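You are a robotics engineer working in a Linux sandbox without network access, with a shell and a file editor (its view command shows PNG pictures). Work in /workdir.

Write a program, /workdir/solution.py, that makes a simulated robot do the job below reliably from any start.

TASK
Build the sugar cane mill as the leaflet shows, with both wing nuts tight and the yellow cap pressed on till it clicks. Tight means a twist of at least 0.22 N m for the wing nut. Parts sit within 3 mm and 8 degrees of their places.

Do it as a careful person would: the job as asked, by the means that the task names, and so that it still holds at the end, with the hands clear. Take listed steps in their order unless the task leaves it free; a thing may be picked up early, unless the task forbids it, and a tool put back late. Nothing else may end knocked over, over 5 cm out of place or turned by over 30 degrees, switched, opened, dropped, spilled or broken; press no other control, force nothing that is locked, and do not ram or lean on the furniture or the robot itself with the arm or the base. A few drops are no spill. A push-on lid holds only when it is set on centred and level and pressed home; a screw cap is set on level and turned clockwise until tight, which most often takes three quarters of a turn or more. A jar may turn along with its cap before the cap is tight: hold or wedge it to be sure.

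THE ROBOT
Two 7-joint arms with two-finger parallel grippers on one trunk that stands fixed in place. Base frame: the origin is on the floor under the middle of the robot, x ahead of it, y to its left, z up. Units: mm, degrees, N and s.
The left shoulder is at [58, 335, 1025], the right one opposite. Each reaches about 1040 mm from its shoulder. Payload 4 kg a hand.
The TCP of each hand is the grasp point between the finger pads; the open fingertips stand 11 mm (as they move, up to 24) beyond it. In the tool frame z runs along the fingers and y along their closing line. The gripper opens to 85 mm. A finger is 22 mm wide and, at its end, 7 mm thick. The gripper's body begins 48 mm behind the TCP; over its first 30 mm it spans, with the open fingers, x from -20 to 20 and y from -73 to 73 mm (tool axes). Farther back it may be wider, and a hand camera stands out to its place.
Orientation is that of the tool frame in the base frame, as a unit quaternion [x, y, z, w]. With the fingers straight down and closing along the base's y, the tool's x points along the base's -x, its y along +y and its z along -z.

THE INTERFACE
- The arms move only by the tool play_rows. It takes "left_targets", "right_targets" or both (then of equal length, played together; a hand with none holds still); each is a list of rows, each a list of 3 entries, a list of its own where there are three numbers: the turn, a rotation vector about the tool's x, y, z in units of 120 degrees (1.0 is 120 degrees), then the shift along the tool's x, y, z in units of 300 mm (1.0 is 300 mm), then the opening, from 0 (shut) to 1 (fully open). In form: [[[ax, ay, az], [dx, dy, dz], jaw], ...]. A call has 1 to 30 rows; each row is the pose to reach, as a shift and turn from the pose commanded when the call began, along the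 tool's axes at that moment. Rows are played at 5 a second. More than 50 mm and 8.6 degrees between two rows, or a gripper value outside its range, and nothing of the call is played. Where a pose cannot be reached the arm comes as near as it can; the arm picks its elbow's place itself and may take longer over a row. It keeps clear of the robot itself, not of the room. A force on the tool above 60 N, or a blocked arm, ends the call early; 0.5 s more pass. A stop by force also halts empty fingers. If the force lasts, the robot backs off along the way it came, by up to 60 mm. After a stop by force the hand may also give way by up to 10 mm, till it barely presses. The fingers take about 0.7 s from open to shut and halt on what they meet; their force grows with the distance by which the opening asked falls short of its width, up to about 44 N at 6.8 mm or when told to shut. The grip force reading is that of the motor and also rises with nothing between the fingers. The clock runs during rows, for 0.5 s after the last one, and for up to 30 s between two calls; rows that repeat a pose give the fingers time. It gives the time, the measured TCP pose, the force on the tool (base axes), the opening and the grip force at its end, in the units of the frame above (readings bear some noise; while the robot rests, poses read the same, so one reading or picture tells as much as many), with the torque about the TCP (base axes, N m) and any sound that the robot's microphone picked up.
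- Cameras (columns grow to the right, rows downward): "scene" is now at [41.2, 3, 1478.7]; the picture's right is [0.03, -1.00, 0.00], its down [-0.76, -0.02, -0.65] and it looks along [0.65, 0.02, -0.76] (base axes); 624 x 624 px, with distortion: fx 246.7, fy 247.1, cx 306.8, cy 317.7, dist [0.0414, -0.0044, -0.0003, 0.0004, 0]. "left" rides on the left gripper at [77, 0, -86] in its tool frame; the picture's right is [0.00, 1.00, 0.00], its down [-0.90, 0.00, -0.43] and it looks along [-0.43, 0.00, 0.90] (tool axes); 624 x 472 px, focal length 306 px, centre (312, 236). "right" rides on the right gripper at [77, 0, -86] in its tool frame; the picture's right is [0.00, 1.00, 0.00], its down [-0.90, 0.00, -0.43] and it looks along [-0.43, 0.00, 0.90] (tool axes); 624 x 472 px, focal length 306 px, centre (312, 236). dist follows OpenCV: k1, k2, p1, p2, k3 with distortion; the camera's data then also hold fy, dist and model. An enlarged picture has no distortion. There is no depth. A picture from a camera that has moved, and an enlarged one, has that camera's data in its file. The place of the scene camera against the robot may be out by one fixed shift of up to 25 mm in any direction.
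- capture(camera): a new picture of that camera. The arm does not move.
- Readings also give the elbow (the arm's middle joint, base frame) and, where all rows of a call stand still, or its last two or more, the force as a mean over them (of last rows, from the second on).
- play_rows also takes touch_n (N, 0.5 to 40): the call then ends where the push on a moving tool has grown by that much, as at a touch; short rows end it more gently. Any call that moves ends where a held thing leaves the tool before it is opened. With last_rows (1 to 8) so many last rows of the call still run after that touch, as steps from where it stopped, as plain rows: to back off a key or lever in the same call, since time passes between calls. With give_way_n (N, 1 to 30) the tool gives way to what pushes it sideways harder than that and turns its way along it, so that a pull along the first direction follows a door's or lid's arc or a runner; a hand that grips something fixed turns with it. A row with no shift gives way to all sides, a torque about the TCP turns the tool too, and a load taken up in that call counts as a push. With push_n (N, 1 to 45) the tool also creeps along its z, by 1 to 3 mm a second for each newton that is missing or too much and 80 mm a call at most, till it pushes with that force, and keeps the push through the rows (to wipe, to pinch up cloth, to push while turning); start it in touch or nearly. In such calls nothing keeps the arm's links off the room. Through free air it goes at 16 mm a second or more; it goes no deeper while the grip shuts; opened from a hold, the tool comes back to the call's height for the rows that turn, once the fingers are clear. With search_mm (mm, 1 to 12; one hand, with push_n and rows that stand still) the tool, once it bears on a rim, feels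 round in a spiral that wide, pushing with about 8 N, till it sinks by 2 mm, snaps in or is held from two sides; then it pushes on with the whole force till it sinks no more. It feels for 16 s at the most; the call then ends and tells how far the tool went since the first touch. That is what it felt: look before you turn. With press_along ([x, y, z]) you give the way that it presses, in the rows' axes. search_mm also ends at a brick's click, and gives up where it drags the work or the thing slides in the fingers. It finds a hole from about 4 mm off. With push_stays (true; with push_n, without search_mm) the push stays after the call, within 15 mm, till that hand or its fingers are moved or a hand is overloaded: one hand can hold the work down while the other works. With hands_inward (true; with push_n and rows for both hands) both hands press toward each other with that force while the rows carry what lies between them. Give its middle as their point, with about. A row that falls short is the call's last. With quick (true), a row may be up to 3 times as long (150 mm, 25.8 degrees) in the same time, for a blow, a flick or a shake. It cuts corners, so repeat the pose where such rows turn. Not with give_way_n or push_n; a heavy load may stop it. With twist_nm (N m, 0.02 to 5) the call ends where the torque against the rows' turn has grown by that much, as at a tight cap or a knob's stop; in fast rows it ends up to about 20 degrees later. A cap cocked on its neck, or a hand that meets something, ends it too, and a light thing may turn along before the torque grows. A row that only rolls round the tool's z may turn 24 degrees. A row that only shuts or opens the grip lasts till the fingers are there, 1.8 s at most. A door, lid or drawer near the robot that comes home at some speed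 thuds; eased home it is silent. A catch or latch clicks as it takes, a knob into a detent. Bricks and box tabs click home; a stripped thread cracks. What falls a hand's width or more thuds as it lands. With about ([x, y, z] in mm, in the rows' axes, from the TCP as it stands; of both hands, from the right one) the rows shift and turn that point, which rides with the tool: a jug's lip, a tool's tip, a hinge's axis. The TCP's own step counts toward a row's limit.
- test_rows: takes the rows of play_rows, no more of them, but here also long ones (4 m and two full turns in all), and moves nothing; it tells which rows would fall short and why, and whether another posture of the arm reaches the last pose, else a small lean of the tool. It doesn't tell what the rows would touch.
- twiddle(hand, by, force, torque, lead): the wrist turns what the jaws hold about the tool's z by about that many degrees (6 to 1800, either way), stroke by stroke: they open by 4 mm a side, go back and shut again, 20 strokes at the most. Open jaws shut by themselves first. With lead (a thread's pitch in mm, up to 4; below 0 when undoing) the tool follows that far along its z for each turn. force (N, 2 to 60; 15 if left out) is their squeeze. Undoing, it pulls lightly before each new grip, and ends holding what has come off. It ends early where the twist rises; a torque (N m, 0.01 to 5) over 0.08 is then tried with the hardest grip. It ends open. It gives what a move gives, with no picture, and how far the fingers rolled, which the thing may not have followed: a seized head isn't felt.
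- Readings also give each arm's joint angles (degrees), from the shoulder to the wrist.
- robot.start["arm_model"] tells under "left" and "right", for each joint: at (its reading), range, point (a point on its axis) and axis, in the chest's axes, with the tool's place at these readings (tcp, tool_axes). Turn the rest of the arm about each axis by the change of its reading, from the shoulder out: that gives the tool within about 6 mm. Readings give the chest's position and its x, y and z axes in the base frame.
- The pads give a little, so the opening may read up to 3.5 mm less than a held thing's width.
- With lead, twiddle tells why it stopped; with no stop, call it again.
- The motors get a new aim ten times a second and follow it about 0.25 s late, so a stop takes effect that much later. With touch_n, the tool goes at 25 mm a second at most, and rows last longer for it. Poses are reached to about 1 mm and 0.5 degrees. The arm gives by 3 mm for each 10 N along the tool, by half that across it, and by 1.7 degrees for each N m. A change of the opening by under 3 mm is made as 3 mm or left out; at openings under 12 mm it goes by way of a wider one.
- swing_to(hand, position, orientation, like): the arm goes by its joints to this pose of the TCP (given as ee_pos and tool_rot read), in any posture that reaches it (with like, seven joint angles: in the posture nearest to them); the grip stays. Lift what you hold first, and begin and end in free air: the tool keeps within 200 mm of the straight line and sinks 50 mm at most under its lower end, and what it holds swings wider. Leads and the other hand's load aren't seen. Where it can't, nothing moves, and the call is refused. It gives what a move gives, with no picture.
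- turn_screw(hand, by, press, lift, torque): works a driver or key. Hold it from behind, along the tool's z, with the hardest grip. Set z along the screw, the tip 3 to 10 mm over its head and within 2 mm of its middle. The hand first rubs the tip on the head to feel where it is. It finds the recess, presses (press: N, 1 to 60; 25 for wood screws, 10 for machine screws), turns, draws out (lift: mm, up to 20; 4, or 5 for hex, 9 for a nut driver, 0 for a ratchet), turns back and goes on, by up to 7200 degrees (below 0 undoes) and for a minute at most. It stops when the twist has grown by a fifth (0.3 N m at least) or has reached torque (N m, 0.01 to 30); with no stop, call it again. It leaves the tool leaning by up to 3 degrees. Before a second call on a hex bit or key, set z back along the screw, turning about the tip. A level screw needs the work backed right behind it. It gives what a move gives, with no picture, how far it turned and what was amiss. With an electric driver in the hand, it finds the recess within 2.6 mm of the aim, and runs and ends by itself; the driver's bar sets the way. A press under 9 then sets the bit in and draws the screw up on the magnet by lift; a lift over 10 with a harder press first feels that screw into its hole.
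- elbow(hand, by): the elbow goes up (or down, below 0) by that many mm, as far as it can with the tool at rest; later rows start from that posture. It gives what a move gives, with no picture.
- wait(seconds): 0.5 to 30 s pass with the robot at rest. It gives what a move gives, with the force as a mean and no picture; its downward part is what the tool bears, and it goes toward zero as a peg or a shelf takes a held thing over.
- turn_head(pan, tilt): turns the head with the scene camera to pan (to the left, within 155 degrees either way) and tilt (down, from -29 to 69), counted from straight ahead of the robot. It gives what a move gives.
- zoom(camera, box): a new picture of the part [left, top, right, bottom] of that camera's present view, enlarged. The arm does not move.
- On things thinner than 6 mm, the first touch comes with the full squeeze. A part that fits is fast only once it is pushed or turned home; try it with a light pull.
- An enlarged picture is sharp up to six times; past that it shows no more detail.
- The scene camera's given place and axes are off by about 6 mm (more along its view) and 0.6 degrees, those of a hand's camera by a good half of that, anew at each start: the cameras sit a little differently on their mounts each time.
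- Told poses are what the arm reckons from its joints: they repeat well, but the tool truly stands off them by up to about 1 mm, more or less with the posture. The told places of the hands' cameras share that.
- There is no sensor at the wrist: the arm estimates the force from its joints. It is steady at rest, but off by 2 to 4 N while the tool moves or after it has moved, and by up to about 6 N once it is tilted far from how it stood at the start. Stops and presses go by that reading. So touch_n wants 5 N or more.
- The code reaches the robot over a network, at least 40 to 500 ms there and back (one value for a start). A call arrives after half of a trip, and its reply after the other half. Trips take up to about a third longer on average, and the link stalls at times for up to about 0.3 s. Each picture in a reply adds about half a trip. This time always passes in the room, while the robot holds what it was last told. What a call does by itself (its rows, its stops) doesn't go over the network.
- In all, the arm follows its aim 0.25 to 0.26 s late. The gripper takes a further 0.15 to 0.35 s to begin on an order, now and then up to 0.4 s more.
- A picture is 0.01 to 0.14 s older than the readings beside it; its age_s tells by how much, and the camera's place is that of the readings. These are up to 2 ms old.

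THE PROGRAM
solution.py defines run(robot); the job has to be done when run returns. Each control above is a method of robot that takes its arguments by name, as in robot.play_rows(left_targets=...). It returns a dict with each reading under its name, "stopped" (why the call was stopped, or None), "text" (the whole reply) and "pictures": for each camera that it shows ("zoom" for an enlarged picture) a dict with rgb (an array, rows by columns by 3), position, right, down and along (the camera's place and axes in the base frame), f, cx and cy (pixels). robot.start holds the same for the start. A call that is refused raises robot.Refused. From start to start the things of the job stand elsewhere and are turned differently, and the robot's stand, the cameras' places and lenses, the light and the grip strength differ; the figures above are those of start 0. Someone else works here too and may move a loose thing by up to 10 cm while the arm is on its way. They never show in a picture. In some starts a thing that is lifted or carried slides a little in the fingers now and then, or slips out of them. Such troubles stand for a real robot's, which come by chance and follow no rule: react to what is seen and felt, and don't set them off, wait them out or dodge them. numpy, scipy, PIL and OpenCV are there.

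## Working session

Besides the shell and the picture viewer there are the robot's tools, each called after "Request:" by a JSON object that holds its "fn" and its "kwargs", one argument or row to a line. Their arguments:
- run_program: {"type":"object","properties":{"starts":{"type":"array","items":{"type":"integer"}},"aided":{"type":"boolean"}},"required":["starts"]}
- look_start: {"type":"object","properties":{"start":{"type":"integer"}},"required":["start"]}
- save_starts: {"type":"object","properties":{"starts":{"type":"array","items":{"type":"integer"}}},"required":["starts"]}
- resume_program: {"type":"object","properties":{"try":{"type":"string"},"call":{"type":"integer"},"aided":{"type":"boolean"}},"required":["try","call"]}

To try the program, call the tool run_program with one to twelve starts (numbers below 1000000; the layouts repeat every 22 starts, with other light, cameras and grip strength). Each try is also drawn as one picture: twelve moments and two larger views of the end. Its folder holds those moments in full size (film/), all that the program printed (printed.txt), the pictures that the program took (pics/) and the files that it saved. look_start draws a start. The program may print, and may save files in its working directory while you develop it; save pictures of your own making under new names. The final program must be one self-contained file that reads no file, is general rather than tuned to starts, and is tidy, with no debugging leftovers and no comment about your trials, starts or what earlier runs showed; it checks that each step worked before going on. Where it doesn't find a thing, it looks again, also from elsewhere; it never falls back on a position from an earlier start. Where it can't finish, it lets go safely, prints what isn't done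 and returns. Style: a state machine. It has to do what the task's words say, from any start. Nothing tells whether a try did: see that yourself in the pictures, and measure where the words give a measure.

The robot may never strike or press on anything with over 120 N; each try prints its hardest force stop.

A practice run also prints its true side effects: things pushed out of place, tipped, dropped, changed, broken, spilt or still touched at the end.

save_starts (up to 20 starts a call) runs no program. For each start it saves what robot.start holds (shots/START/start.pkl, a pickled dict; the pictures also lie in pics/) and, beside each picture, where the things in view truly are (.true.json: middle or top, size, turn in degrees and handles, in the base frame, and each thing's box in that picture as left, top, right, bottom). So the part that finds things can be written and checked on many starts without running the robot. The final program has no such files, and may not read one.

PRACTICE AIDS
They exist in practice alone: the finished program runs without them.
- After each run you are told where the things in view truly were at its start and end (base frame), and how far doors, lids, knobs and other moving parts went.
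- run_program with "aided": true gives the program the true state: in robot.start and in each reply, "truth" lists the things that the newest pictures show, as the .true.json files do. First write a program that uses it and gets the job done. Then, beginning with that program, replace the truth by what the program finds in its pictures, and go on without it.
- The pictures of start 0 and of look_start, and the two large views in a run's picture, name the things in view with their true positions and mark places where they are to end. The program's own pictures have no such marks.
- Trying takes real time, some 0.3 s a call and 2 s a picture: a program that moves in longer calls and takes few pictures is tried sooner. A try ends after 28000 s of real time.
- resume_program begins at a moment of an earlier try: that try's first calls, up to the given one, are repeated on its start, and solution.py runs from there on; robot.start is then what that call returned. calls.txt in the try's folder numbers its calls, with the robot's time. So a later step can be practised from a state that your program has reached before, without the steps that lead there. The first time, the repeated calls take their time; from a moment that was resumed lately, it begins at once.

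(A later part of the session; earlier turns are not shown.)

```bash
cd /workdir && wc -l src/*.py && cat src/h_job.py
```

```text
   263 src/a_geom.py
   260 src/b_models.py
   222 src/c_vision.py
   105 src/d_colour.py
   275 src/e_motion.py
   150 src/f_bench.py
   220 src/g_plan.py
   549 src/h_job.py
    50 src/lib0.py
    77 src/lib1.py
    51 src/x_collect.py
    73 src/z_dev.py
  2295 total


# ------------------------------------------------------------------ finding things

class Scout:
    """Moves the arms through free air, and looks for the mill and its parts."""

    def __init__(self, robot):
        self.readings = dict(robot.start)
        self.arms = [Arm(robot, side, self.readings) for side in ("left", "right")]
        self.head = Head(self.arms, self.readings)
        self.bench, self.homes = None, {}

    def make_room(self, arm):
        for other in self.arms:
            if other is not arm and not other.parked:
                self.park(other)

    def park(self, arm):
        self.travel(arm, self.homes[arm])
        arm.parked = True

    def travel(self, arm, goal, opening=None):
        """Takes an empty hand up, across and down."""
        skin = hand_skin(round(max(arm.opening, opening or 0)))
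        for roaming in (105, 30, 0):
            if stops := route(arm, self.bench.relief(roaming=roaming), skin, arm.pose, goal):
                arm.run(eased(arm.pose, stops[0], 36))
                arm.run(paced(stops, 40) + eased(stops[-1], goal, 36), opening)
                return arm.raise_elbow()
        raise Trouble(f"the {arm.side} arm has no free way")

    def view_of(self, target, distance, slant=0, side=0):
        """A hand's picture of a spot, taken from `slant` degrees off the vertical and `side` degrees round."""
        relief, choices = self.bench.relief(roaming=30), []
        for arm, heading, tilt in itertools.product(self.arms, range(-90, 91, 30), range(-10, 61, 10)):
            tool = hand_pose((0, 0, 0), yaw_of(self.bench.mill) + heading, tilt)
            camera = tool @ CAMERA_MOUNT
            sight = camera[:3, :3] @ unit(np.array([0, -0.27, 1]))
            tool = pose(target - distance * sight - camera[:3, 3]) @ tool
            cost = ((np.degrees(np.arccos(-sight[2])) - slant) / 15) ** 2 + ((heading - side) / 40) ** 2
            cost += arm.strain(tool) + 0.5 * arm.parked
            if np.isfinite(cost) and relief.rise(tool, hand_skin(85)) < -15:
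                choices.append((cost, arm, tool))
        if not choices:
            return None
        _, arm, tool = min(choices, key=lambda choice: choice[0])
        self.make_room(arm)
        self.travel(arm, tool, FULL_OPENING)
        return arm.look()

    def spot_base(self):
        """The rough pose of the green base in the scene camera's picture."""
        for pan, tilt in ((None, None), (0, 50), (40, 45), (-40, 45), (80, 45), (-80, 45)):
            if pan is not None:
                self.head.face(pan, tilt)
            view = self.head.frame
            ground = view.ground(view.pixels, USUAL_DECK - DECK)
            near = np.abs(np.hypot(ground[..., 0], ground[..., 1]) - 700) < 300
            maps = {colour: values * near for colour, values in colour_maps(view, near & (ground[..., 0] > 100)).items()}
            guesses = [guess for pixel, _ in blobs(view, maps["green"], USUAL_DECK, 4000)[:4]
                       for guess in match(view, maps, BASE, np.eye(4), pixel, USUAL_DECK, 90)]
            score, place = max(guesses, key=lambda guess: guess[0], default=(0.0, None))
            if score > 0.45:
                facing = abs(wrap(yaw_of(place) - bearing(place[:3, 3]))) < 90
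                return place if facing else slide(view, maps, BASE, spun(BASE, place, 180), 30)[1]
        raise Trouble("the mill's base is not in sight")

    def fit_base(self, view, reach, spread):
        maps = self.bench.maps(view, [])
        guesses = [slide(view, maps, BASE, spun(BASE, self.bench.mill, angle), reach) for angle in range(-8, 9, 2)]
        guesses.sort(key=lambda guess: -guess[0])
        return max((locate([view], BASE.shape, place, spread) for _, place in guesses[:3]), key=lambda fit: fit.score)

    def stand_by(self):
        """Swings the arms out of the scene camera's way, and finds how their cameras sit."""
        relief = self.bench.relief(roaming=30)
        for arm in self.arms:
            wanted = 45 * arm.sign + yaw_of(self.bench.mill)
            tools = [hand_pose(arm.shoulder + apply(turn("z", wanted + off), [400, 0, -20]), wanted + off)
                     for off in sorted(range(-90, 91, 10), key=abs)]
            free = [tool for tool in tools if all(relief.rise(shift(*xy) @ tool, hand_skin(85)) < -30 for xy in circle(45, 8))]
            if not free:
                raise Trouble(f"the {arm.side} arm has no room to stand by")
            self.homes[arm] = free[0]
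            arm.swing(free[0])
            arm.calibrate()
            arm.parked = True

    def halves(self):
        return [self.head.look(apply(self.bench.mill, corners(-200, 300, y - 295, y + 295, -DECK, -DECK))) for y in (-295, 295)]

    def survey(self):
        """Finds the base, the leaflet and the parts, and the scene camera's true place."""
        bench = self.bench = Bench(self.spot_base())
        behind = Shape(1.0)
        behind.block(corners(150, 480, -420, 420, 0, 240))
        bench.fixtures = [(behind, bench.mill)]
        self.stand_by()
        self.head.face(bearing(bench.mill[:3, 3]), 50)
        far = self.head.look(apply(bench.mill, corners(-130, 130, -200, 200, -DECK, 100)))
        rough = self.fit_base(far, 40, [8, 8, 8, 0.6, 0.6, 2])
        if rough.score < 0.5:
            raise Trouble("the scene camera does not show the base clearly")
        bench.mill = pose([*rough.pose[:2, 3], USUAL_DECK]) @ turn("z", yaw_of(rough.pose))
        back = self.head.look(apply(bench.mill, corners(170, 400, -380, 380, -DECK, 230)))
        views = self.halves()
        for side in (0, 40, -40):
            near = self.view_of(bench.mill[:3, 3], 340, side=side)
            if near and (fit := self.fit_base(near, 55, [8, 8, 5, 0.3, 0.3, 2])).score > 0.6:
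                break
        else:
            raise Trouble("the hands' cameras do not show the base clearly")
        bench.mill = pose(fit.pose[:3, 3]) @ turn("z", yaw_of(fit.pose))
        seen = locate([far], BASE.shape, pose(rough.pose[:3, 3], bench.mill[:3, :3]), [10, 10, 10, 0.5, 0.5, 0.5]).pose
        self.head.mount = inv(far.told) @ bench.mill @ inv(seen) @ far.told
        for view in views + [back]:
            view.pose = view.told @ self.head.mount
        fits = [locate([back], LEAFLET.shape, bench.mill @ shift(x, y, -DECK), [45, 45, 1, 0.2, 0.2, 20])
                for x in (205, 265) for y in range(-240, 241, 80)]
        leaflet = max(fits, key=lambda fit: fit.score)
        if leaflet.score > 0.65:
            bench.fixtures = [(LEAFLET.shape, leaflet.pose)]
        for view in views + [near]:
            bench.scan(view)

    def views(self, last_seen):
        """Pictures of the bench, one after the other: from near the last sighting, from the head, then from all over."""
        mill = self.bench.mill
        for distance, slant in ((300, 0), (400, 25)) if last_seen is not None else ():
            yield self.view_of(np.r_[last_seen[:2], self.bench.level], distance, slant)
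        if last_seen is not None:
            self.make_room(None)
            yield from self.halves()
        spots = [apply(mill, [x, y, -DECK]) for x, y in ((120, 0), (30, 380), (-130, 0), (30, -380), (220, 300), (220, -300))]
        for slant, side in ((10, 0), (30, 0), (25, 70), (25, -70)):
            for spot in spots:
                yield self.view_of(spot, 400, slant, side)

    def search(self, kinds, last_seen=None):
        """Looks round until none of these kinds is missing any more."""
        views = self.views(last_seen)
        while set(kinds) & set(self.bench.missing()):
            view = next(views, False)
            if view is False:
                return
            if view:
                self.bench.scan(view)


# ------------------------------------------------------------------ the job

class Misheld(Trouble):
    """The part cannot be mounted as it sits in the fingers."""


class Blocked(Trouble):
    """The part has met a rim on its way in."""


class Job:
    """A state machine: each state does one thing, checks it, and names the next state."""

    def __init__(self, robot):
        self.scout = Scout(robot)
        self.open_seats, self.faults = leaflet_seats(), []
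        self.bench = self.planner = self.plan = self.inspected = self.last_seen = None
        self.arm = self.thing = self.held = self.socket = self.target = None
        self.setbacks, self.rounds, self.finished = 0, 0, False

    def run(self):
        state = self.survey
        while state:
            try:
                state = state()
            except Trouble as trouble:
                state = self.setback(trouble, state)
        for seat in self.open_seats:
            print(f"Not done: step {int(seat.step)}, the {seat.kind.name} is not mounted.")
        for fault in self.faults:
            print(f"Not done: {fault}.")

    def setback(self, trouble, state):
        """Chooses the state that deals with a step that did not work."""
        self.setbacks += 1
        self.inspected = None
        if state == self.finish:
            return None
        if state == self.survey or self.setbacks > 10:
            self.faults.append(str(trouble))
            return self.finish
        if state in (self.screw, self.tighten) or state == self.regrip and not isinstance(trouble, Dropped):
            return self.regrip
        if isinstance(trouble, Dropped) or self.held is not None and self.arm.opening < self.plan.pick.grip.width - 8:
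            return self.lose
        if isinstance(trouble, Blocked) and self.setbacks % 4:
            return self.carry
        return self.choose if self.held is None else self.put_aside

    # Small moves.

    @property
    def aim(self):
        """The tool's pose that puts the held part on its target."""
        return self.target @ inv(self.held)

    @property
    def height(self):
        """How far the held part is above its target."""
        return (self.arm.measured @ self.held)[2, 3] - self.target[2, 3]

    def rise(self, by):
        """Straight up, or as nearly so as the arm reaches."""
        for share in (1.0, 0.7, 0.4):
            if np.isfinite(self.arm.strain(goal := shift(z=share * by) @ self.arm.pose)):
                break
        self.arm.glide(goal)

    def go_to(self, height):
        self.arm.glide(shift(z=height) @ self.aim, step=24)

    def lower(self, height, force=9.0):
        """Lowers the held part to that height, or until it meets something; tells the height reached."""
        self.arm.feel(shift(z=height) @ self.aim, force)
        return self.height

    def press(self, force, **options):
        """Pushes straight down; tells whether something clicked."""
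        tool = self.arm.pose
        reply = self.arm.play([tool] * 8, push_n=force, press_along=(-tool[2, :3]).tolist(), **options)
        return "click" in str(reply.get("heard"))

    def let_go(self, opening):
        self.held = None
        self.arm.jaws(opening)

    def carry_to(self, tool):
        """Takes the held part to above that tool pose, clear of everything."""
        skin = np.r_[hand_skin(round(self.arm.opening)), apply(self.held, self.thing.kind.skin)]
        stops = route(self.arm, self.bench.relief(self.thing), skin, self.arm.pose, tool)
        if not stops:
            raise Trouble(f"the {self.thing.kind.name} has no free way")
        self.arm.run(eased(self.arm.pose, stops[0], 27) + paced(stops, 32))
        self.arm.raise_elbow()

    # Measuring.

    def measure_held(self):
        """Finds how the part sits in the fingers now."""
        arm, kind, others = self.arm, self.thing.kind, self.bench.bodies(self.thing)
        points = apply(arm.pose @ self.held, kind.hull.points)
        view = arm.look(np.r_[points + 8, points - 8])
        grip = view.tool @ shift(z=fingertip(arm.opening) - self.plan.pick.grip.depth)
        best = Fit(None, 0.0, 0)
        for spread in ([4, 1, 3, 2, 4, 6], [14, 2, 14, 8, 35, 15]):
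            fit = locate([view], kind.shape, view.tool @ self.held, spread, grip, others)
            best = fit if fit.score > best.score + 0.04 else best
            if best.score > 0.72:
                break
        if best.score < 0.58:
            raise Misheld(f"the {kind.name} is not clearly seen in the fingers")
        if kind is GEAR:
            best = max((refine([view], kind.shape, best.pose @ turn("z", spin), np.full(6, 0.5), None, others)
                        for spin in (0, 30, -30)), key=lambda fit: fit.score)
        self.held = inv(view.tool) @ best.pose
        self.thing.pose = arm.pose @ self.held

    def stand_off(self):
        """A tool pose beside the seat from which the camera looks past the held part at the seat."""
        arm, seat = self.arm, self.plan.seat
        site, relief = self.bench.site(seat), self.bench.relief(self.thing)
        above = shift(z=seat.entry + 16) @ self.aim
        local = site.edges_from(apply(inv(self.bench.mill @ seat.pose) @ above, CAMERA_MOUNT[:3, 3]))[0]
        points = apply(self.bench.mill @ seat.pose, local)
        weights = 1 / (1 + (np.hypot(local[:, 0], local[:, 1]) / (0.5 * seat.span)) ** 2)

        def worth(tool):
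            arm.frame.pose = tool @ CAMERA_MOUNT
            hand = [(finger_shape(round(arm.opening)), tool), (PALM, tool), (seat.kind.shape, tool @ self.held)]
            seen = arm.frame.shows(arm.frame.project(points)) & arm.frame.unhidden(points, hand)
            return (np.average(seen, weights=weights) - 0.02 * arm.strain(tool) - 0.002 * apart(tool, above)[0]
                    - 0.004 * max(relief.rise(tool, self.plan.skin) + 16, 0))

        return max([above] + [shift(*xy) @ above for xy in np.r_[circle(30, 8), circle(50, 8)]], key=worth)

    def measure_seat(self):
        """The seat's pose as this arm's camera sees it; on a shaft, it is turned as the shaft's square is."""
        seat = self.plan.seat
        site, place = self.bench.site(seat), self.bench.mill @ seat.pose
        view = self.arm.look(apply(place, np.r_[site.points, corners(-25, 25, -25, 25, -10, seat.entry + 5)]))
        swing = 45 if seat.keyed else 10 if seat.kind is CAP else 0.6 if seat.kind is BEAM else 0
        fit = locate([view], site, place, [4.5, 4.5, 0, 0, 0, swing], None, [thing.body for thing in self.bench.loose()])
        square = yaw_of(inv(place) @ self.bench.part_at(seat.y, *ROLLERS).pose) if seat.keyed else 0
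        return (fit.pose if fit.score > 0.5 and fit.count > 40 else place) @ turn("z", square)

    def choose_spin(self):
        """Chooses how the held part is to be turned in its socket, so that the hand can follow."""
        arm, seat = self.arm, self.plan.seat
        period = 90 if seat.keyed else seat.period
        as_held = yaw_of(inv(self.socket) @ self.plan.put.tool @ self.held)
        fitting = round(as_held / period) * period
        relief = self.bench.relief(self.thing)
        for spin in [fitting] * (period >= 90) + [as_held] * (period < 90 or seat.kind in ROLLERS):
            self.target = self.socket @ turn("z", spin)
            if (np.isfinite(arm.strain(self.aim) + arm.strain(shift(z=seat.entry + 8) @ self.aim))
                    and relief.rise(self.aim, hand_skin(self.plan.put.opening), 1) < 1.5):
                return
        raise Misheld(f"the {seat.kind.name} has shifted too far in the fingers")

    def measure_middle_gear(self):
        middle = self.bench.part_at(0, GEAR)
        view = self.arm.look(apply(middle.pose, 1.3 * GEAR.hull.points))
        fit = locate([view], GEAR.shape, middle.pose, [4, 4, 0, 0, 0, 15], None, self.bench.bodies(middle))
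        if fit.score > 0.55:
            middle.pose = middle.pose @ turn("z", yaw_of(inv(middle.pose) @ fit.pose))

    def measure_placed(self, place, spin):
        """The released part's pose against that place, whose turn is known within `spin`; None if it is not seen there."""
        kind, others = self.thing.kind, self.bench.bodies(self.thing)
        points = apply(place, kind.hull.points)
        view, best = self.arm.look(np.r_[points + 12, points - 12]), Fit(None, 0.0, 0)
        for spread in ([2, 2, 0, 0, 0, spin], [3, 3, 9, 4, 4, spin]):
            fit = locate([view], kind.shape, place, spread, None, others)
            best = fit if fit.score > best.score + 0.06 else best
        return inv(place) @ best.pose if best.score > 0.55 else None

    # The states.

    def survey(self):
        self.scout.survey()
        self.bench = self.scout.bench
        self.planner = Planner(self.scout.arms, self.bench)
        self.scout.search(PARTS + (HOLDER,))
        return self.choose

    def choose(self):
        """Plans the next move of the leaflet's present step."""
        if not self.open_seats:
            return self.finish
        seats = [seat for seat in self.open_seats if seat.step == self.open_seats[0].step]
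        kinds = {seat.kind for seat in seats}
        self.scout.search(kinds, self.last_seen)
        self.last_seen = None
        self.plan = self.planner.plan([thing for thing in self.bench.loose() if thing.kind in kinds], seats)
        if not self.plan:
            self.faults.append(f"no {seats[0].kind.name} was found where a hand can take it")
            return self.finish
        self.arm, self.thing = self.plan.arm, self.plan.thing
        return self.grasp if self.plan.at_hand and self.thing is self.inspected else self.approach

    def approach(self):
        """Goes above the part and looks whether it is still there, and how it lies."""
        self.rounds += 1
        if self.rounds > 25:
            raise Trouble(f"the {self.thing.kind.name} could not be got at")
        self.scout.make_room(self.arm)
        self.scout.travel(self.arm, self.plan.hover, min(self.plan.pick.opening + 24, FULL_OPENING))
        view, self.last_seen = self.arm.look(), self.thing.middle
        self.bench.scan(view)
        self.inspected = self.bench.inspect(view, self.thing) if self.thing in self.bench.things else None
        if not self.inspected and self.thing in self.bench.things:
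            self.bench.things.remove(self.thing)
        return self.choose

    def grasp(self):
        arm, pick, self.inspected = self.arm, self.plan.pick, None
        arm.glide(self.plan.hover, opening=pick.opening)
        if arm.feel(pick.tool, 8.0, step=5.0) and arm.pose[2, 3] > pick.tool[2, 3] + 2.5:
            self.rise(HOVER)
            raise Trouble(f"the fingers met something above the {self.thing.kind.name}")
        arm.jaws(0)
        if not -5 < arm.opening - pick.grip.width < 2.5:
            arm.jaws(pick.opening)
            self.rise(HOVER)
            raise Trouble(f"the fingers did not get hold of the {self.thing.kind.name}")
        self.held, self.target = self.plan.held, self.plan.goal
        out = self.planner.way_out(self.thing)
        if out[:3, 3].any():
            arm.glide(shift(z=1.5) @ out @ arm.pose, step=12)
        return self.carry if self.plan.seat else self.set_down

    def put_aside(self):
        """Finds a free place for a part that cannot be mounted as it is held."""
        self.rise(30)
        self.thing.pose = self.arm.pose @ self.held
        self.target = self.planner.refuge(self.arm, self.thing, self.held)
        if self.target is None:
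            raise Trouble(f"there is no place to put the {self.thing.kind.name} down")
        return self.set_down

    def set_down(self):
        arm, opening, held = self.arm, round(self.arm.opening) + 13, self.held
        self.carry_to(self.aim)
        try:
            self.measure_held()
        except Misheld:
            pass
        if not np.isfinite(arm.strain(self.aim)) or self.bench.relief(self.thing).rise(self.aim, hand_skin(opening), 2) > 1:
            self.held = held
        self.go_to(max(self.height, 20))
        self.go_to(20)
        self.lower(-12, 7.0)
        self.thing.pose = self.target
        self.let_go(opening)
        self.rise(HOVER)
        return self.choose

    def carry(self):
        """Takes the part to beside its seat, and measures both."""
        seat = self.plan.seat
        self.carry_to(self.stand_off())
        self.measure_held()
        self.socket = self.measure_seat()
        if seat.kind is GEAR and seat.y:
            self.measure_middle_gear()
        self.choose_spin()
        return self.insert

    def insert(self):
        """Brings the part over its seat, looks whether it has slid meanwhile, and lowers it in."""
        seat = self.plan.seat
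        self.carry_to(shift(z=seat.entry) @ self.aim)
        self.go_to(seat.entry + 8)
        self.measure_held()
        self.choose_spin()
        self.go_to(seat.entry + 4)
        if seat.keyed:
            self.mesh()
        height = self.lower(-4)
        if seat.kind is NUT and height < seat.entry + 1.5:
            self.thing.pose, self.held, self.idle_twists = self.arm.pose @ self.held, None, []
            return self.screw
        if seat.kind in (BUSH, CAP) and height < seat.entry - 1:
            return self.press_home
        if height > 2.5:
            raise Blocked(f"the {seat.kind.name} does not go into its place")
        return self.release

    def mesh(self):
        """Sets a gear or the crank on its square, and turns it as the leaflet shows or into mesh with the middle gear."""
        seat, mill = self.plan.seat, self.bench.mill
        engaged = 13.5 if seat.y else 4.0
        if self.lower(engaged) > engaged + 2:
            raise Blocked(f"the {seat.kind.name} does not go on its shaft")
        spin = yaw_of(inv(mill @ seat.pose) @ self.target)
        angle = wrap(-spin - yaw_of(inv(mill) @ self.bench.part_at(0, GEAR).pose), 30) if seat.y else wrap(-spin, seat.period)
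        start, rows = self.arm.pose, int(abs(angle) / 4) + 1
        if abs(angle) > 1:
            self.arm.play([swivel(start, self.target[:3, 3], angle * (k + 1) / rows) for k in range(rows)])
            self.target = self.target @ turn("z", angle)

    def press_home(self):
        self.clicked = self.press(45)
        log("height", self.height)
        self.go_to(self.height + 2)
        self.lower(-4)
        return self.release

    def turn_nut(self, angles, sink=0.0, **options):
        """Turns the gripped nut clockwise by these angles, following its thread down."""
        arm, axis, start = self.arm, self.target[:3, 3], self.arm.pose
        reply = arm.play([shift(z=-sink - PITCH * angle / 360) @ swivel(start, axis, -angle) for angle in angles], **options)
        self.thing.pose = arm.pose @ inv(start) @ self.thing.pose
        return reply

    def screw(self):
        """Gives the nut a stroke, as far as the wrist goes or until it resists."""
        arm = self.arm
        room = arm.heading(arm.pose) - bearing(self.target[:3, 3] - arm.shoulder) + 103
        resists = room > 6 and self.turn_nut(np.arange(6, room, 6), 0.0 if self.idle_twists else 1.2, twist_nm=0.5)["stopped"]
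        return self.tighten if resists and self.idle_twists else self.regrip

    def regrip(self):
        """Lets go, looks whether the nut sits on its stud, swings back and takes it again between its wings."""
        arm, axis = self.arm, self.target[:3, 3]
        arm.jaws(54)
        self.idle_twists.append(arm.read("ft_torque")[2])
        if len(self.idle_twists) > 22:
            raise Trouble("the wing nut does not get tight")
        on_stud = pose([*axis[:2], max(self.thing.pose[2, 3], axis[2])]) @ turn("z", yaw_of(self.thing.pose))
        off = self.measure_placed(on_stud, 45)
        if off is None or np.hypot(*off[:2, 3]) > 3 or lean_of(off) > 8:
            raise Dropped("the wing nut is not on its stud")
        wound = bearing(axis - arm.shoulder) + 60
        start = arm.pose
        goal = hand_pose(axis + (fingertip(18) + 3.5) * UP, wound + wrap(yaw_of(on_stud @ off) - wound, 180))
        arm.run(paced([arm.blend(start, goal, share) for share in np.linspace(0, 1, 9)], 48))
        arm.jaws(0)
        self.thing.pose = on_stud @ turn("z", yaw_of(off))
        if abs(arm.opening - 18) > 2:
            raise Trouble("the fingers did not get hold of the wing nut")
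        return self.screw

    def tighten(self):
        """Turns on in small steps, and reads the twist at rest, where it is more exact than in a stroke."""
        twists = []
        for _ in range(9):
            self.turn_nut([1.5, 3.0])
            twists.append(self.arm.read("ft_torque")[2] - np.mean(self.idle_twists))
            log('twist', np.round(twists, 2).tolist())
            if len(twists) > 1 and min(twists[-2:]) > 0.42:
                return self.release
            if len(twists) > 4 and max(twists[-2:]) < 0.2:
                break
        return self.screw

    def release(self):
        if self.held is not None:
            self.thing.pose = self.arm.pose @ self.held
        self.target = self.target @ turn("z", yaw_of(inv(self.target) @ self.thing.pose))
        self.let_go(self.plan.put.opening)
        self.rise(HOVER)
        return self.check

    def check(self):
        """Looks whether the part sits in its seat."""
        seat, thing = self.plan.seat, self.thing
        off = self.measure_placed(self.target, 35 if seat.kind is NUT else 7)
        if off is None:
            raise Dropped(f"the {seat.kind.name} is not seen in its place")
        if np.linalg.norm(off[:3, 3]) > 2.8 or lean_of(off) > 5:
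            thing.pose = self.target @ off
            raise Trouble(f"the {seat.kind.name} does not sit in its place")
        place = self.bench.mill @ seat.pose
        thing.seat, thing.pose = seat, place @ turn("z", yaw_of(inv(place) @ self.target @ off))
        if seat.keyed:
            shaft = self.bench.part_at(seat.y, *ROLLERS)
            shaft.pose = pose(shaft.pose[:3, 3], thing.pose[:3, :3])
        self.open_seats.remove(seat)
        self.setbacks = self.rounds = 0
        return self.choose

    def lose(self):
        """The part has slipped out: it is forgotten, so that it will be looked for."""
        self.last_seen = self.arm.pose[:3, 3]
        self.bench.things.remove(self.thing)
        self.let_go(self.plan.pick.opening)
        return self.choose

    def finish(self):
        """Lets go of whatever is held, and takes the hands away."""
        if self.held is not None:
            self.let_go(round(self.arm.opening) + 13)
        if self.planner:
            self.scout.make_room(None)


def run(robot):
    Job(robot).run()
```

```bash
cd /workdir && cat src/a_geom.py src/b_models.py
```

```text
"""Builds the table-top sugar cane mill of the leaflet with two arms.

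Every part has a small CAD model.  Parts are found by colour, measured by fitting the
models' edges to pictures, and put in place under force control.  Units: mm, degrees, N.
"""
import functools
import itertools
import math

import cv2
import numpy as np
from scipy.ndimage import gaussian_filter1d
from scipy.optimize import least_squares
from scipy.spatial import ConvexHull
from scipy.spatial.transform import Rotation

# ------------------------------------------------------------------ poses

UP = np.array([0.0, 0.0, 1.0])


def unit(v):
    return v / np.linalg.norm(v, axis=-1, keepdims=True)


def wrap(angle, period=360.0):
    return (angle + period / 2) % period - period / 2


def pose(position=(0, 0, 0), rotation=None):
    T = np.eye(4)
    T[:3, 3] = position
    if rotation is not None:
        T[:3, :3] = rotation
    return T


def shift(x=0.0, y=0.0, z=0.0):
    return pose((x, y, z))


def turn(axis, angle):
    i, j = {"x": (1, 2), "y": (2, 0), "z": (0, 1)}[axis]
    T = np.eye(4)
    T[i, i] = T[j, j] = np.cos(np.radians(angle))
    T[j, i] = np.sin(np.radians(angle))
    T[i, j] = -T[j, i]
    return T


def inv(T):
    return pose(-T[:3, :3].T @ T[:3, 3], T[:3, :3].T)


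def apply(T, points):
    return np.asarray(points, float) @ T[:3, :3].T + T[:3, 3]


def from_twist(twist):
    """The pose of [shift in mm, rotation vector in degrees]."""
    return pose(twist[:3], Rotation.from_rotvec(twist[3:], degrees=True).as_matrix())


def to_twist(T):
    return np.r_[T[:3, 3], Rotation.from_matrix(T[:3, :3]).as_rotvec(degrees=True)]


def yaw_of(T):
    return np.degrees(np.arctan2(T[1, 0] - T[0, 1], T[0, 0] + T[1, 1]))


def lean_of(T):
    return np.degrees(np.arccos(np.clip(T[2, 2], -1, 1)))


def bearing(v):
    return np.degrees(np.arctan2(v[1], v[0]))


def apart(A, B):
    """The distance and the angle between two poses."""
    twist = to_twist(inv(A) @ B)
    return np.linalg.norm(twist[:3]), np.linalg.norm(twist[3:])


def swivel(T, point, angle):
    """The pose turned about the vertical through a point."""
    return pose(point) @ turn("z", angle) @ pose(-np.asarray(point)) @ T


def between(A, B, share):
    return A @ from_twist(share * to_twist(inv(A) @ B))


def hand_pose(position, heading=0.0, tilt=0.0, roll=0.0):
    """Fingers down, the camera on the side of `heading`, the fingers leaning that way by `tilt`."""
    return pose(position) @ turn("z", heading) @ turn("y", -tilt) @ turn("x", 180 + roll)


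# ------------------------------------------------------------------ shapes

def circle(radius, count=40):
    a = np.linspace(0, 2 * np.pi, count, endpoint=False)
    return radius * np.c_[np.cos(a), np.sin(a)]


def rectangle(x0, x1, y0, y1):
    return np.array([[x0, y0], [x1, y0], [x1, y1], [x0, y1]], float)


def square(half):
    return rectangle(-half, half, -half, half)


def rounded(half_x, half_y, radius):
    a = np.radians(np.linspace(0, 90, 5))
    arc = np.c_[half_x - radius + radius * np.cos(a), half_y - radius + radius * np.sin(a)]
    half = np.r_[arc, arc[::-1] * [-1, 1]]
    return np.r_[half, -half]


def inset(polygon, by):
    """An anticlockwise polygon with its sides moved inward."""
    along = unit(np.roll(polygon, -1, 0) - polygon)
    after = np.c_[-along[:, 1], along[:, 0]]
    before = np.roll(after, 1, 0)
    return polygon + by * (before + after) / (1 + np.sum(before * after, 1))[:, None]


def at_height(polygon, z):
    return np.c_[polygon, np.full(len(polygon), float(z))]


def corners(x0, x1, y0, y1, z0, z1):
    return np.array(list(itertools.product((x0, x1), (y0, y1), (z0, z1))), float)


class Solid:
    """A convex body."""

    def __init__(self, points, colour=None):
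        hull = ConvexHull(points)
        self.colour, self.volume = colour, hull.volume
        self.points, self.triangles = hull.points[hull.vertices], hull.points[hull.simplices]
        self.planes = np.unique(hull.equations.round(5), axis=0)
        shares = np.abs(np.linalg.det(self.triangles - self.points[0]))
        self.centre = np.average((self.triangles.sum(1) + self.points[0]) / 4, 0, shares)
        self.radius = np.linalg.norm(self.points - self.centre, axis=1).max()

    def skin(self, pitch):
        """Points all over the surface, about `pitch` apart."""
        found = [self.points]
        for triangle in self.triangles:
            count = int(np.linalg.norm(triangle - np.roll(triangle, 1, 0), axis=1).max() / pitch) + 1
            i, j = np.nonzero(np.add.outer(np.arange(count + 1), np.arange(count + 1)) <= count)
            found.append(np.c_[i, j, count - i - j] @ triangle / count)
        found = np.vstack(found)
        return found[np.unique(np.rint(found / pitch), axis=0, return_index=True)[1]]

    def chord(self, eye, points, grow=0.0):
        """The length of each line of sight that runs inside the body."""
        rays, towards = points - eye, self.centre - eye
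        lengths, chords = np.linalg.norm(rays, axis=1), np.zeros(len(points))
        near = (rays @ towards) ** 2 > (towards @ towards - (self.radius + 1) ** 2) * lengths ** 2
        if near.any():
            slope = rays[near] @ self.planes[:, :3].T
            t = (grow - self.planes[:, :3] @ eye - self.planes[:, 3]) / np.where(np.abs(slope) < 1e-9, 1e-9, slope)
            enters = np.where(slope <= -1e-9, t, 0).max(1)
            leaves = np.minimum(np.where(slope > -1e-9, t, 1).min(1), 1)
            chords[near] = np.maximum(leaves - np.maximum(enters, 0), 0) * lengths[near]
        return chords


class Shape:
    """Convex bodies, the points of their sharp edges, and round surfaces, whose outline moves with the eye."""

    def __init__(self, pitch, colour=None):
        self.pitch, self.colour = pitch, colour
        self.solids, self.rounds = [], []
        self.points, self.tangents, self.sunk = np.zeros((0, 3)), np.zeros((0, 3)), np.zeros(0)

    def _add(self, points, tangents, sunk):
        self.points = np.r_[self.points, points]
        self.tangents = np.r_[self.tangents, tangents]
        self.sunk = np.r_[self.sunk, np.broadcast_to(sunk, len(points))]

    def line(self, a, b, sunk=0.0):
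        a, b = np.asarray(a, float), np.asarray(b, float)
        count = int(round(np.linalg.norm(b - a) / self.pitch))
        if count:
            share = (np.arange(count)[:, None] + 0.5) / count
            self._add(a + share * (b - a), np.tile(unit(b - a), (count, 1)), sunk)

    def loop(self, points, sunk=0.0):
        for a, b in zip(points, np.roll(points, -1, 0)):
            self.line(a, b, sunk)

    def ring(self, radius, z, place=np.eye(4), sunk=0.0):
        """A circular edge; `sunk` is its depth inside a body that has no hole of its own."""
        way = circle(1.0, max(24, int(2 * np.pi * radius / self.pitch)))
        self._add(apply(place, at_height(radius * way, z)),
                  at_height(way[:, ::-1] * [-1, 1], 0) @ place[:3, :3].T, sunk)

    def lathe(self, profile, x=0.0, y=0.0, rings=None):
        """A convex turned body from (radius, z) pairs; `rings` picks the sharp ones."""
        self.block(np.vstack([at_height(circle(r) + [x, y], z) for r, z in profile]))
        for k in range(len(profile)) if rings is None else rings:
            self.ring(*profile[k], shift(x, y))
        for (r0, z0), (r1, z1) in zip(profile, profile[1:]):
            count = int((z1 - z0) / self.pitch) if z1 - z0 > 2 else 0
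            for share in (np.arange(count) + 0.5) / max(count, 1):
                self.rounds.append((x, y, z0 + share * (z1 - z0), r0 + share * (r1 - r0), (r1 - r0) / (z1 - z0)))

    def prism(self, polygon, z0, z1, below=0.0, above=0.0, place=np.eye(4), pieces=None):
        """An upright polygon with chamfered rims; `pieces` are its convex parts if it is not convex."""
        def layers(outline):
            steps = [(below, z0)] + [(0, z0 + below)] * (below > 0) + [(0, z1 - above)] * (above > 0) + [(above, z1)]
            return [apply(place, at_height(inset(outline, by), z)) for by, z in steps]

        for layer in layers(polygon):
            self.loop(layer)
        for corner in polygon:
            self.line(*apply(place, [[*corner, z0 + below], [*corner, z1 - above]]))
        for piece in [polygon] if pieces is None else pieces:
            self.block(np.vstack(layers(piece)))

    def block(self, points):
        """A body that hides and collides, but whose edges are not looked for."""
        self.solids.append(Solid(points, self.colour))

    def include(self, other, place, span):
        """Takes in another upright shape, with those of its edges that lie within `span` of the z axis."""
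        points = apply(place, other.points)
        near = np.hypot(points[:, 0], points[:, 1]) < span
        self._add(points[near], other.tangents[near] @ place[:3, :3].T, other.sunk[near])
        rounds = [(*apply(place, centre), radius, slope) for *centre, radius, slope in other.rounds]
        self.rounds += [(x, y, z, radius, slope) for x, y, z, radius, slope in rounds if np.hypot(x, y) + radius < span]
        self.solids += [Solid(apply(place, solid.points), solid.colour) for solid in other.solids]

    def hull_points(self):
        return np.vstack([solid.points for solid in self.solids])

    def skin(self, pitch):
        return np.vstack([solid.skin(pitch) for solid in self.solids])

    def edges_from(self, eye):
        """The edge points and their tangents that an eye (in the shape's frame) sees."""
        points, tangents, sunk = [self.points], [self.tangents], [self.sunk]
        if self.rounds:
            x, y, z, r, slope = np.array(self.rounds).T
            towards = np.arctan2(eye[1] - y, eye[0] - x)
            cosine = (r + slope * (eye[2] - z)) / np.maximum(np.hypot(eye[0] - x, eye[1] - y), 1e-6)
            seen = np.abs(cosine) < 0.97
            for side in (-1, 1):
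                a = towards + side * np.arccos(np.clip(cosine, -1, 1))
                points.append(np.c_[x + r * np.cos(a), y + r * np.sin(a), z][seen])
                tangents.append(unit(np.c_[slope * np.cos(a), slope * np.sin(a), np.ones_like(a)])[seen])
                sunk.append(np.zeros(seen.sum()))
        points, tangents, sunk = np.vstack(points), np.vstack(tangents), np.concatenate(sunk)
        free = np.ones(len(points), bool)
        for solid in self.solids:
            free[free] = solid.chord(eye, points[free], -0.05) < 0.25 + 1.7 * sunk[free]
        return points[free], tangents[free]


# ------------------------------------------------------------------ the gripper

FULL_OPENING = 85.0
CAMERA_MOUNT = pose((77.3, 0.0, -86.6), np.array([[0, 1, 0], [-0.9026, 0, -0.4305], [-0.4305, 0, 0.9026]]).T)


def fingertip(opening):
    """How far the fingertips stand beyond the TCP; they swing on a parallelogram."""
    return np.sqrt(57.5 ** 2 - (opening / 2 - 5.7) ** 2) - 33.0


def pad_shape(opening):
    """The finger pads, whose edges show the hand's camera where it sits."""
    shape, tip = Shape(0.7), fingertip(opening)
    a = np.radians([0, 30, 60, 90])
    corner = np.c_[6.5 + 4.5 * np.cos(a), tip - 4.5 + 4.5 * np.sin(a)]
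    outline = np.r_[[[11, tip - 37.6]], corner, corner[::-1] * [-1, 1], [[-11, tip - 37.6]]]
    for side in (-1, 1):
        face, seam, back = (np.insert(outline, 1, side * (opening / 2 + y), axis=1) for y in (0.1, 1.7, 6.8))
        shape.loop(face)
        for a, b in ((back[0], back[1]), (seam[0], seam[1]), (seam[0], seam[-1]), (face[0], back[0]), (face[3], back[3])):
            shape.line(a, b)
        shape.block(np.r_[face, back])
        shape.block(corners(-7.5, 7.5, side * (opening / 2 + 1.6), side * (opening / 2 + 25), tip - 70, tip - 36.6))
        shape.block(corners(-19.5, 19.5, side * (opening / 2 - 3), side * (opening / 2 + 25), tip - 70, tip - 50))
    return shape


@functools.lru_cache(maxsize=None)
def finger_shape(opening):
    shape, half, tip = Shape(1.0), opening / 2, fingertip(opening)
    for side in (-1, 1):
        for boxes in ([(x, half, half + 6.7, tip - 38, tip - back) for x, back in ((6.5, 0), (9.7, 1.3), (11, 4.5))],
                      [(7.5, half + 5, half + 13.5, tip - 40, tip - 6.5)],
                      [(13.5, half + 1, half + 32, tip - 58, tip - 46), (9, half + 6, half + 14, tip - 34, tip - 33)],
                      [(19.5, half + 0.5, half + 15, tip - 52, tip - 37), (19.5, 6, 20, -85, -75)],
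                      [(13.5, half + 18, half + 32, tip - 58, tip - 44), (13.5, 50, 68, -88, -74)]):
            shape.block(np.vstack([corners(-x, x, side * y0, side * y1, z0, z1) for x, y0, y1, z0, z1 in boxes]))
    return shape


def wrist_shape():
    """The palm, the cameras and the last links of the arm."""
    shape = Shape(1.0)
    shape.block(np.r_[corners(-20, 20, -24, 24, -52, -48), at_height(circle(40, 12), -90), at_height(circle(44, 12), -150)])
    shape.block(corners(-58, -28, -22, 22, -128, -72))
    shape.block(np.r_[corners(62, 102, -17, 17, -118, -72), corners(35, 36, -6, 6, -125, -105)])
    shape.block(corners(0, 92, -50, 50, -195, -142))
    shape.block(np.r_[at_height(circle(46, 12), -150), at_height(circle(58, 12), -360)])
    return shape


WRIST = wrist_shape()
PALM = Shape(1.0)
PALM.solids = WRIST.solids[:1]
WRIST_SKIN = np.vstack([solid.skin(pitch) for solid, pitch in zip(WRIST.solids, (10, 12, 10, 18, 25))])


@functools.lru_cache(maxsize=None)
def hand_skin(opening):
    fingers = finger_shape(opening).solids
    return np.vstack([WRIST_SKIN] + [solid.skin(pitch) for solid, pitch in zip(fingers, (4, 6, 9, 9, 10) * 2)])


# ------------------------------------------------------------------ the kit
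# The mill's frame: the origin is the middle hole of the deck, x points to the back, y to the left.

DECK, USUAL_DECK = 40.0, 760.0
SHAFTS = (0.0, 54.0, -54.0)
POSTS = (116.0, -116.0)
SLOT = (-41.0, 27.0)
BEAM_SEAT, BEAM_TOP, STUD_TOP, PITCH = 80.0, 96.0, 105.0, 1.25
HOLDER_HOLES, HOLDER_SLOT = (-97.3, -22.6, 52.0), shift(110, 0, 4) @ turn("z", 90)


def base_shape():
    shape = Shape(1.0, "green")
    shape.block(corners(-60.2, 60.2, -143, 143, -DECK, 0))
    shape.block(corners(-58, 58, -168, 168, -DECK, -DECK + 9))
    shape.block(corners(-84, -60, -85, -55, -3, 0))
    for y in SHAFTS:
        shape.ring(11.5, 0, shift(0, y))
        shape.ring(10.3, -1.2, shift(0, y), sunk=1.2)
    for y in POSTS:
        shape.pitch, shape.colour = 2.5, "green"
        shape.lathe([(10, 0), (10, BEAM_SEAT - 0.5), (9.5, BEAM_SEAT)], 0, y, rings=[0, 2])
        shape.pitch, shape.colour = 1.0, None
        shape.lathe([(4, BEAM_SEAT), (4, STUD_TOP - 1), (3, STUD_TOP)], 0, y)
    shape.pitch, shape.colour = 2.5, "green"
    shape.prism(rectangle(-9.7, 9.7, -38.15, 38.15) + SLOT, 0, 10)
    shape.loop(at_height(rectangle(-6.1, 6.1, -34.15, 34.15) + SLOT, 10))
    shape.loop(at_height(rectangle(-4.5, 4.5, -32.6, 32.6) + SLOT, 8.5), sunk=1.5)
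    shape.pitch = 9.0
    for rim in ((57.2, 60.2, -140, 140), (-57.2, 57.2, 140, 143), (-57.2, 57.2, -143, -140), (-60.2, -57.2, -55, 140),
                (-60.2, -57.2, -140, -85), (-84, -57.2, -58, -55), (-84, -57.2, -85, -82)):
        shape.prism(rectangle(*rim), 0, 5.3)
    return shape


def bush_shape():
    shape = Shape(0.7, "brass")
    shape.lathe([(9.3, 0), (10, 0.7), (10, 10)], rings=[0, 1])
    shape.lathe([(14.3, 10), (15, 10.7), (15, 18.3), (14.3, 19)])
    shape.ring(8.85, 19)
    shape.ring(7.35, 17.5, sunk=1.5)
    shape.ring(7.35, 0)
    return shape


def roller_shape(square_top, pin=0.0):
    shape = Shape(1.0)
    shape.lathe([(5.2, 0), (7, 1.8), (7, 15.6)], rings=[0, 1])
    shape.pitch = 2.0
    shape.lathe([(24.6, 15.6), (25, 16), (25, 21.6)], rings=[1, 2])
    shape.lathe([(25, 80.6), (25, 86.2), (24.6, 86.6)])
    shape.colour = "wood"
    shape.lathe([(25, 21.6), (25, 80.6)], rings=[])
    shape.pitch, shape.colour = 0.7, None
    shape.lathe([(7, 86.6), (7, 101.35), (5.65, 102.7)])
    shape.prism(square(4.65), 102.7, square_top, above=1.35)
    if pin:
        shape.lathe([(3.3, square_top), (3.3, square_top + pin - 1), (2.3, square_top + pin)])
    return shape


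def guide_shape():
    shape = Shape(1.5)
    outline = np.array([[-31, 0], [31, 0], [32, 1.4], [32, 62.1], [26, 70], [-26, 70], [-32, 62.1], [-32, 1.4]])
    shape.prism(outline, -4, 4, 0.7, 0.7, place=turn("x", 90))
    for side in (-1, 1):
        shape.ring(17.4, side * 4, shift(z=42) @ turn("x", 90))
        shape.ring(15.9, side * 2.5, shift(z=42) @ turn("x", 90), sunk=1.5)
    return shape


def beam_shape():
    shape = Shape(3.0, "green")
    shape.prism(rounded(136, 21, 11), 0, 16, 1.2, 1.2)
    shape.pitch = 1.0
    for x in SHAFTS + POSTS:
        for z in (0, 16):
            shape.ring(7.6 if x in SHAFTS else 4.7, z, shift(x))
    return shape


def nut_shape():
    shape = Shape(0.6, "brass")
    shape.lathe([(8.35, 0), (9, 0.65), (9, 11.35), (8.35, 12)])
    shape.ring(4.35, 12)
    shape.ring(4.35, 0)
    wing = np.array([[6, 2.9], [15, 5], [20, 12], [19.5, 18], [16, 20], [6, 12.2]])
    for angle in (0, 180):
        shape.prism(wing, -2.05, 2.05, 0.65, 0.65, place=turn("z", angle) @ turn("x", 90))
    return shape


def gear_shape():
    shape = Shape(0.9, "red")
    tooth = np.array([[21.95, -4.1], [26.8, -3.1], [30.4, -1.6], [30.4, 1.6], [26.8, 3.1], [21.95, 4.1]])
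    spins = [turn("z", 30 * k)[:2, :2].T for k in range(12)]
    rooted = tooth - np.outer([2, 0, 0, 0, 0, 2], [1, 0])
    core = np.vstack([tooth[[0, -1]] @ spin for spin in spins])
    shape.prism(np.vstack([tooth @ spin for spin in spins]), 0, 10, 0.8, 0.8,
                pieces=[rooted @ spin for spin in spins] + [core])
    shape.lathe([(13, 10), (13, 21.3), (12.3, 22)])
    shape.pitch = 0.3
    shape.loop(at_height(square(5.1), 22))
    shape.loop(at_height(square(6.2), 0))
    return shape


def crank_shape():
    shape = Shape(0.9, "black")
    shape.lathe([(12.3, 0), (13, 0.7), (13, 15.3), (12.3, 16)])
    shape.loop(at_height(square(5.15), 16))
    shape.loop(at_height(square(6.5), 0))
    shape.pitch = 1.8
    shape.prism(np.array([[10.5, -7.5], [94, -7.5], [98, -3.5], [98, 3.5], [94, 7.5], [10.5, 7.5]]), 4, 12, 0.7, 0.7)
    shape.colour = "wood"
    shape.lathe([(7.5, 12), (11, 55), (9.1, 69), (8.1, 70)], 88, 0, rings=[0, 3])
    shape.colour = None
    shape.block(np.vstack([at_height(circle(7, 6) + [88, 0], z) for z in (0, 4)]))
    return shape


def cap_shape():
    shape = Shape(0.7, "brass")
    shape.lathe([(11.3, 0), (12, 0.7), (12, 10), (12, 14), (9, 17)])
    shape.ring(5.2, 0)
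    shape.ring(3.7, 1.5, sunk=1.5)
    return shape


def holder_shape():
    shape = Shape(3.0, "wood")
    shape.prism(rounded(125, 42, 4.6), 0, 22, above=1.0)
    shape.pitch = 1.0
    for x in HOLDER_HOLES:
        shape.ring(7.8, 22, shift(x))
    return shape


def leaflet_shape():
    shape = Shape(6.0)
    leaning = shift(z=3.7) @ turn("z", -90) @ turn("x", 60)
    shape.loop(apply(leaning, at_height(rectangle(-210, 210, 0, 300), 0)))
    for low in range(0, 300, 30):
        shape.block(apply(leaning, corners(-210, 210, low, low + 30, -3, 0)))
    return shape


def resting_poses(shape, period):
    """The ways in which a shape can lie on the level z = 0, the upright one first."""
    hull = Solid(shape.hull_points())
    centre = np.average([solid.centre for solid in shape.solids], 0, [solid.volume for solid in shape.solids])
    found = {0: np.eye(4)}
    for *normal, offset in hull.planes:
        normal = np.array(normal)
        foot = centre - (normal @ centre + offset) * normal
        rim = hull.planes[hull.planes[:, :3] @ normal < 0.9999]
        slack = -(rim[:, :3] @ foot + rim[:, 3]) / np.linalg.norm(np.cross(rim[:, :3], normal), axis=1).clip(1e-6)
        lean = np.degrees(np.arccos(np.clip(-normal[2], -1, 1)))
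        side = bearing(normal) if period and 3 < lean < 177 else 0.0
        if slack.min() > (0.06 if period else 0.04) * np.linalg.norm(centre - foot) and lean > 3:
            key = round(lean / 12), round(side % (period or 360) / 20) % round((period or 360) / 20)
            found.setdefault(key, shift(z=-offset) @ turn("y", lean) @ turn("z", -side))
    return list(found.values())


class Kind:
    """A kind of thing.  It repeats every `period` degrees about its z (0: round), its outline every `outline`."""

    def __init__(self, name, count, shape, colour, period, outline=None, may_fall=True):
        self.name, self.count, self.shape, self.colour, self.period = name, count, shape, colour, period
        self.outline = period if outline is None else outline
        self.rests = resting_poses(shape, self.outline) if may_fall else [np.eye(4)]
        self.hull = Solid(shape.hull_points())
        low, high = self.hull.points.min(0), self.hull.points.max(0)
        self.middle, self.radius, self.height = (low + high) / 2, np.linalg.norm(high - low) / 2, high[2]
        self.patch = 0.1 * sum(solid.volume for solid in shape.solids if solid.colour == colour) ** (2 / 3) + 60

    def skin(self):
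        return self.shape.skin(6.0)


BASE = Kind("base", 1, base_shape(), "green", 360, may_fall=False)
BUSH = Kind("bush", 3, bush_shape(), "brass", 0)
LONG_ROLLER = Kind("long roller", 1, roller_shape(142.2, 10), "wood", 90, 0)
SHORT_ROLLER = Kind("short roller", 2, roller_shape(124), "wood", 90, 0)
GUIDE = Kind("cane guide", 1, guide_shape(), None, 180)
BEAM = Kind("top beam", 1, beam_shape(), "green", 180)
NUT = Kind("wing nut", 2, nut_shape(), "brass", 180)
GEAR = Kind("gear", 3, gear_shape(), "red", 90, 30)
CRANK = Kind("crank", 1, crank_shape(), "black", 360)
CAP = Kind("cap", 1, cap_shape(), "brass", 0)
HOLDER = Kind("holder", 1, holder_shape(), "wood", 360, 180, may_fall=False)
LEAFLET = Kind("leaflet", 1, leaflet_shape(), None, 360, may_fall=False)
```

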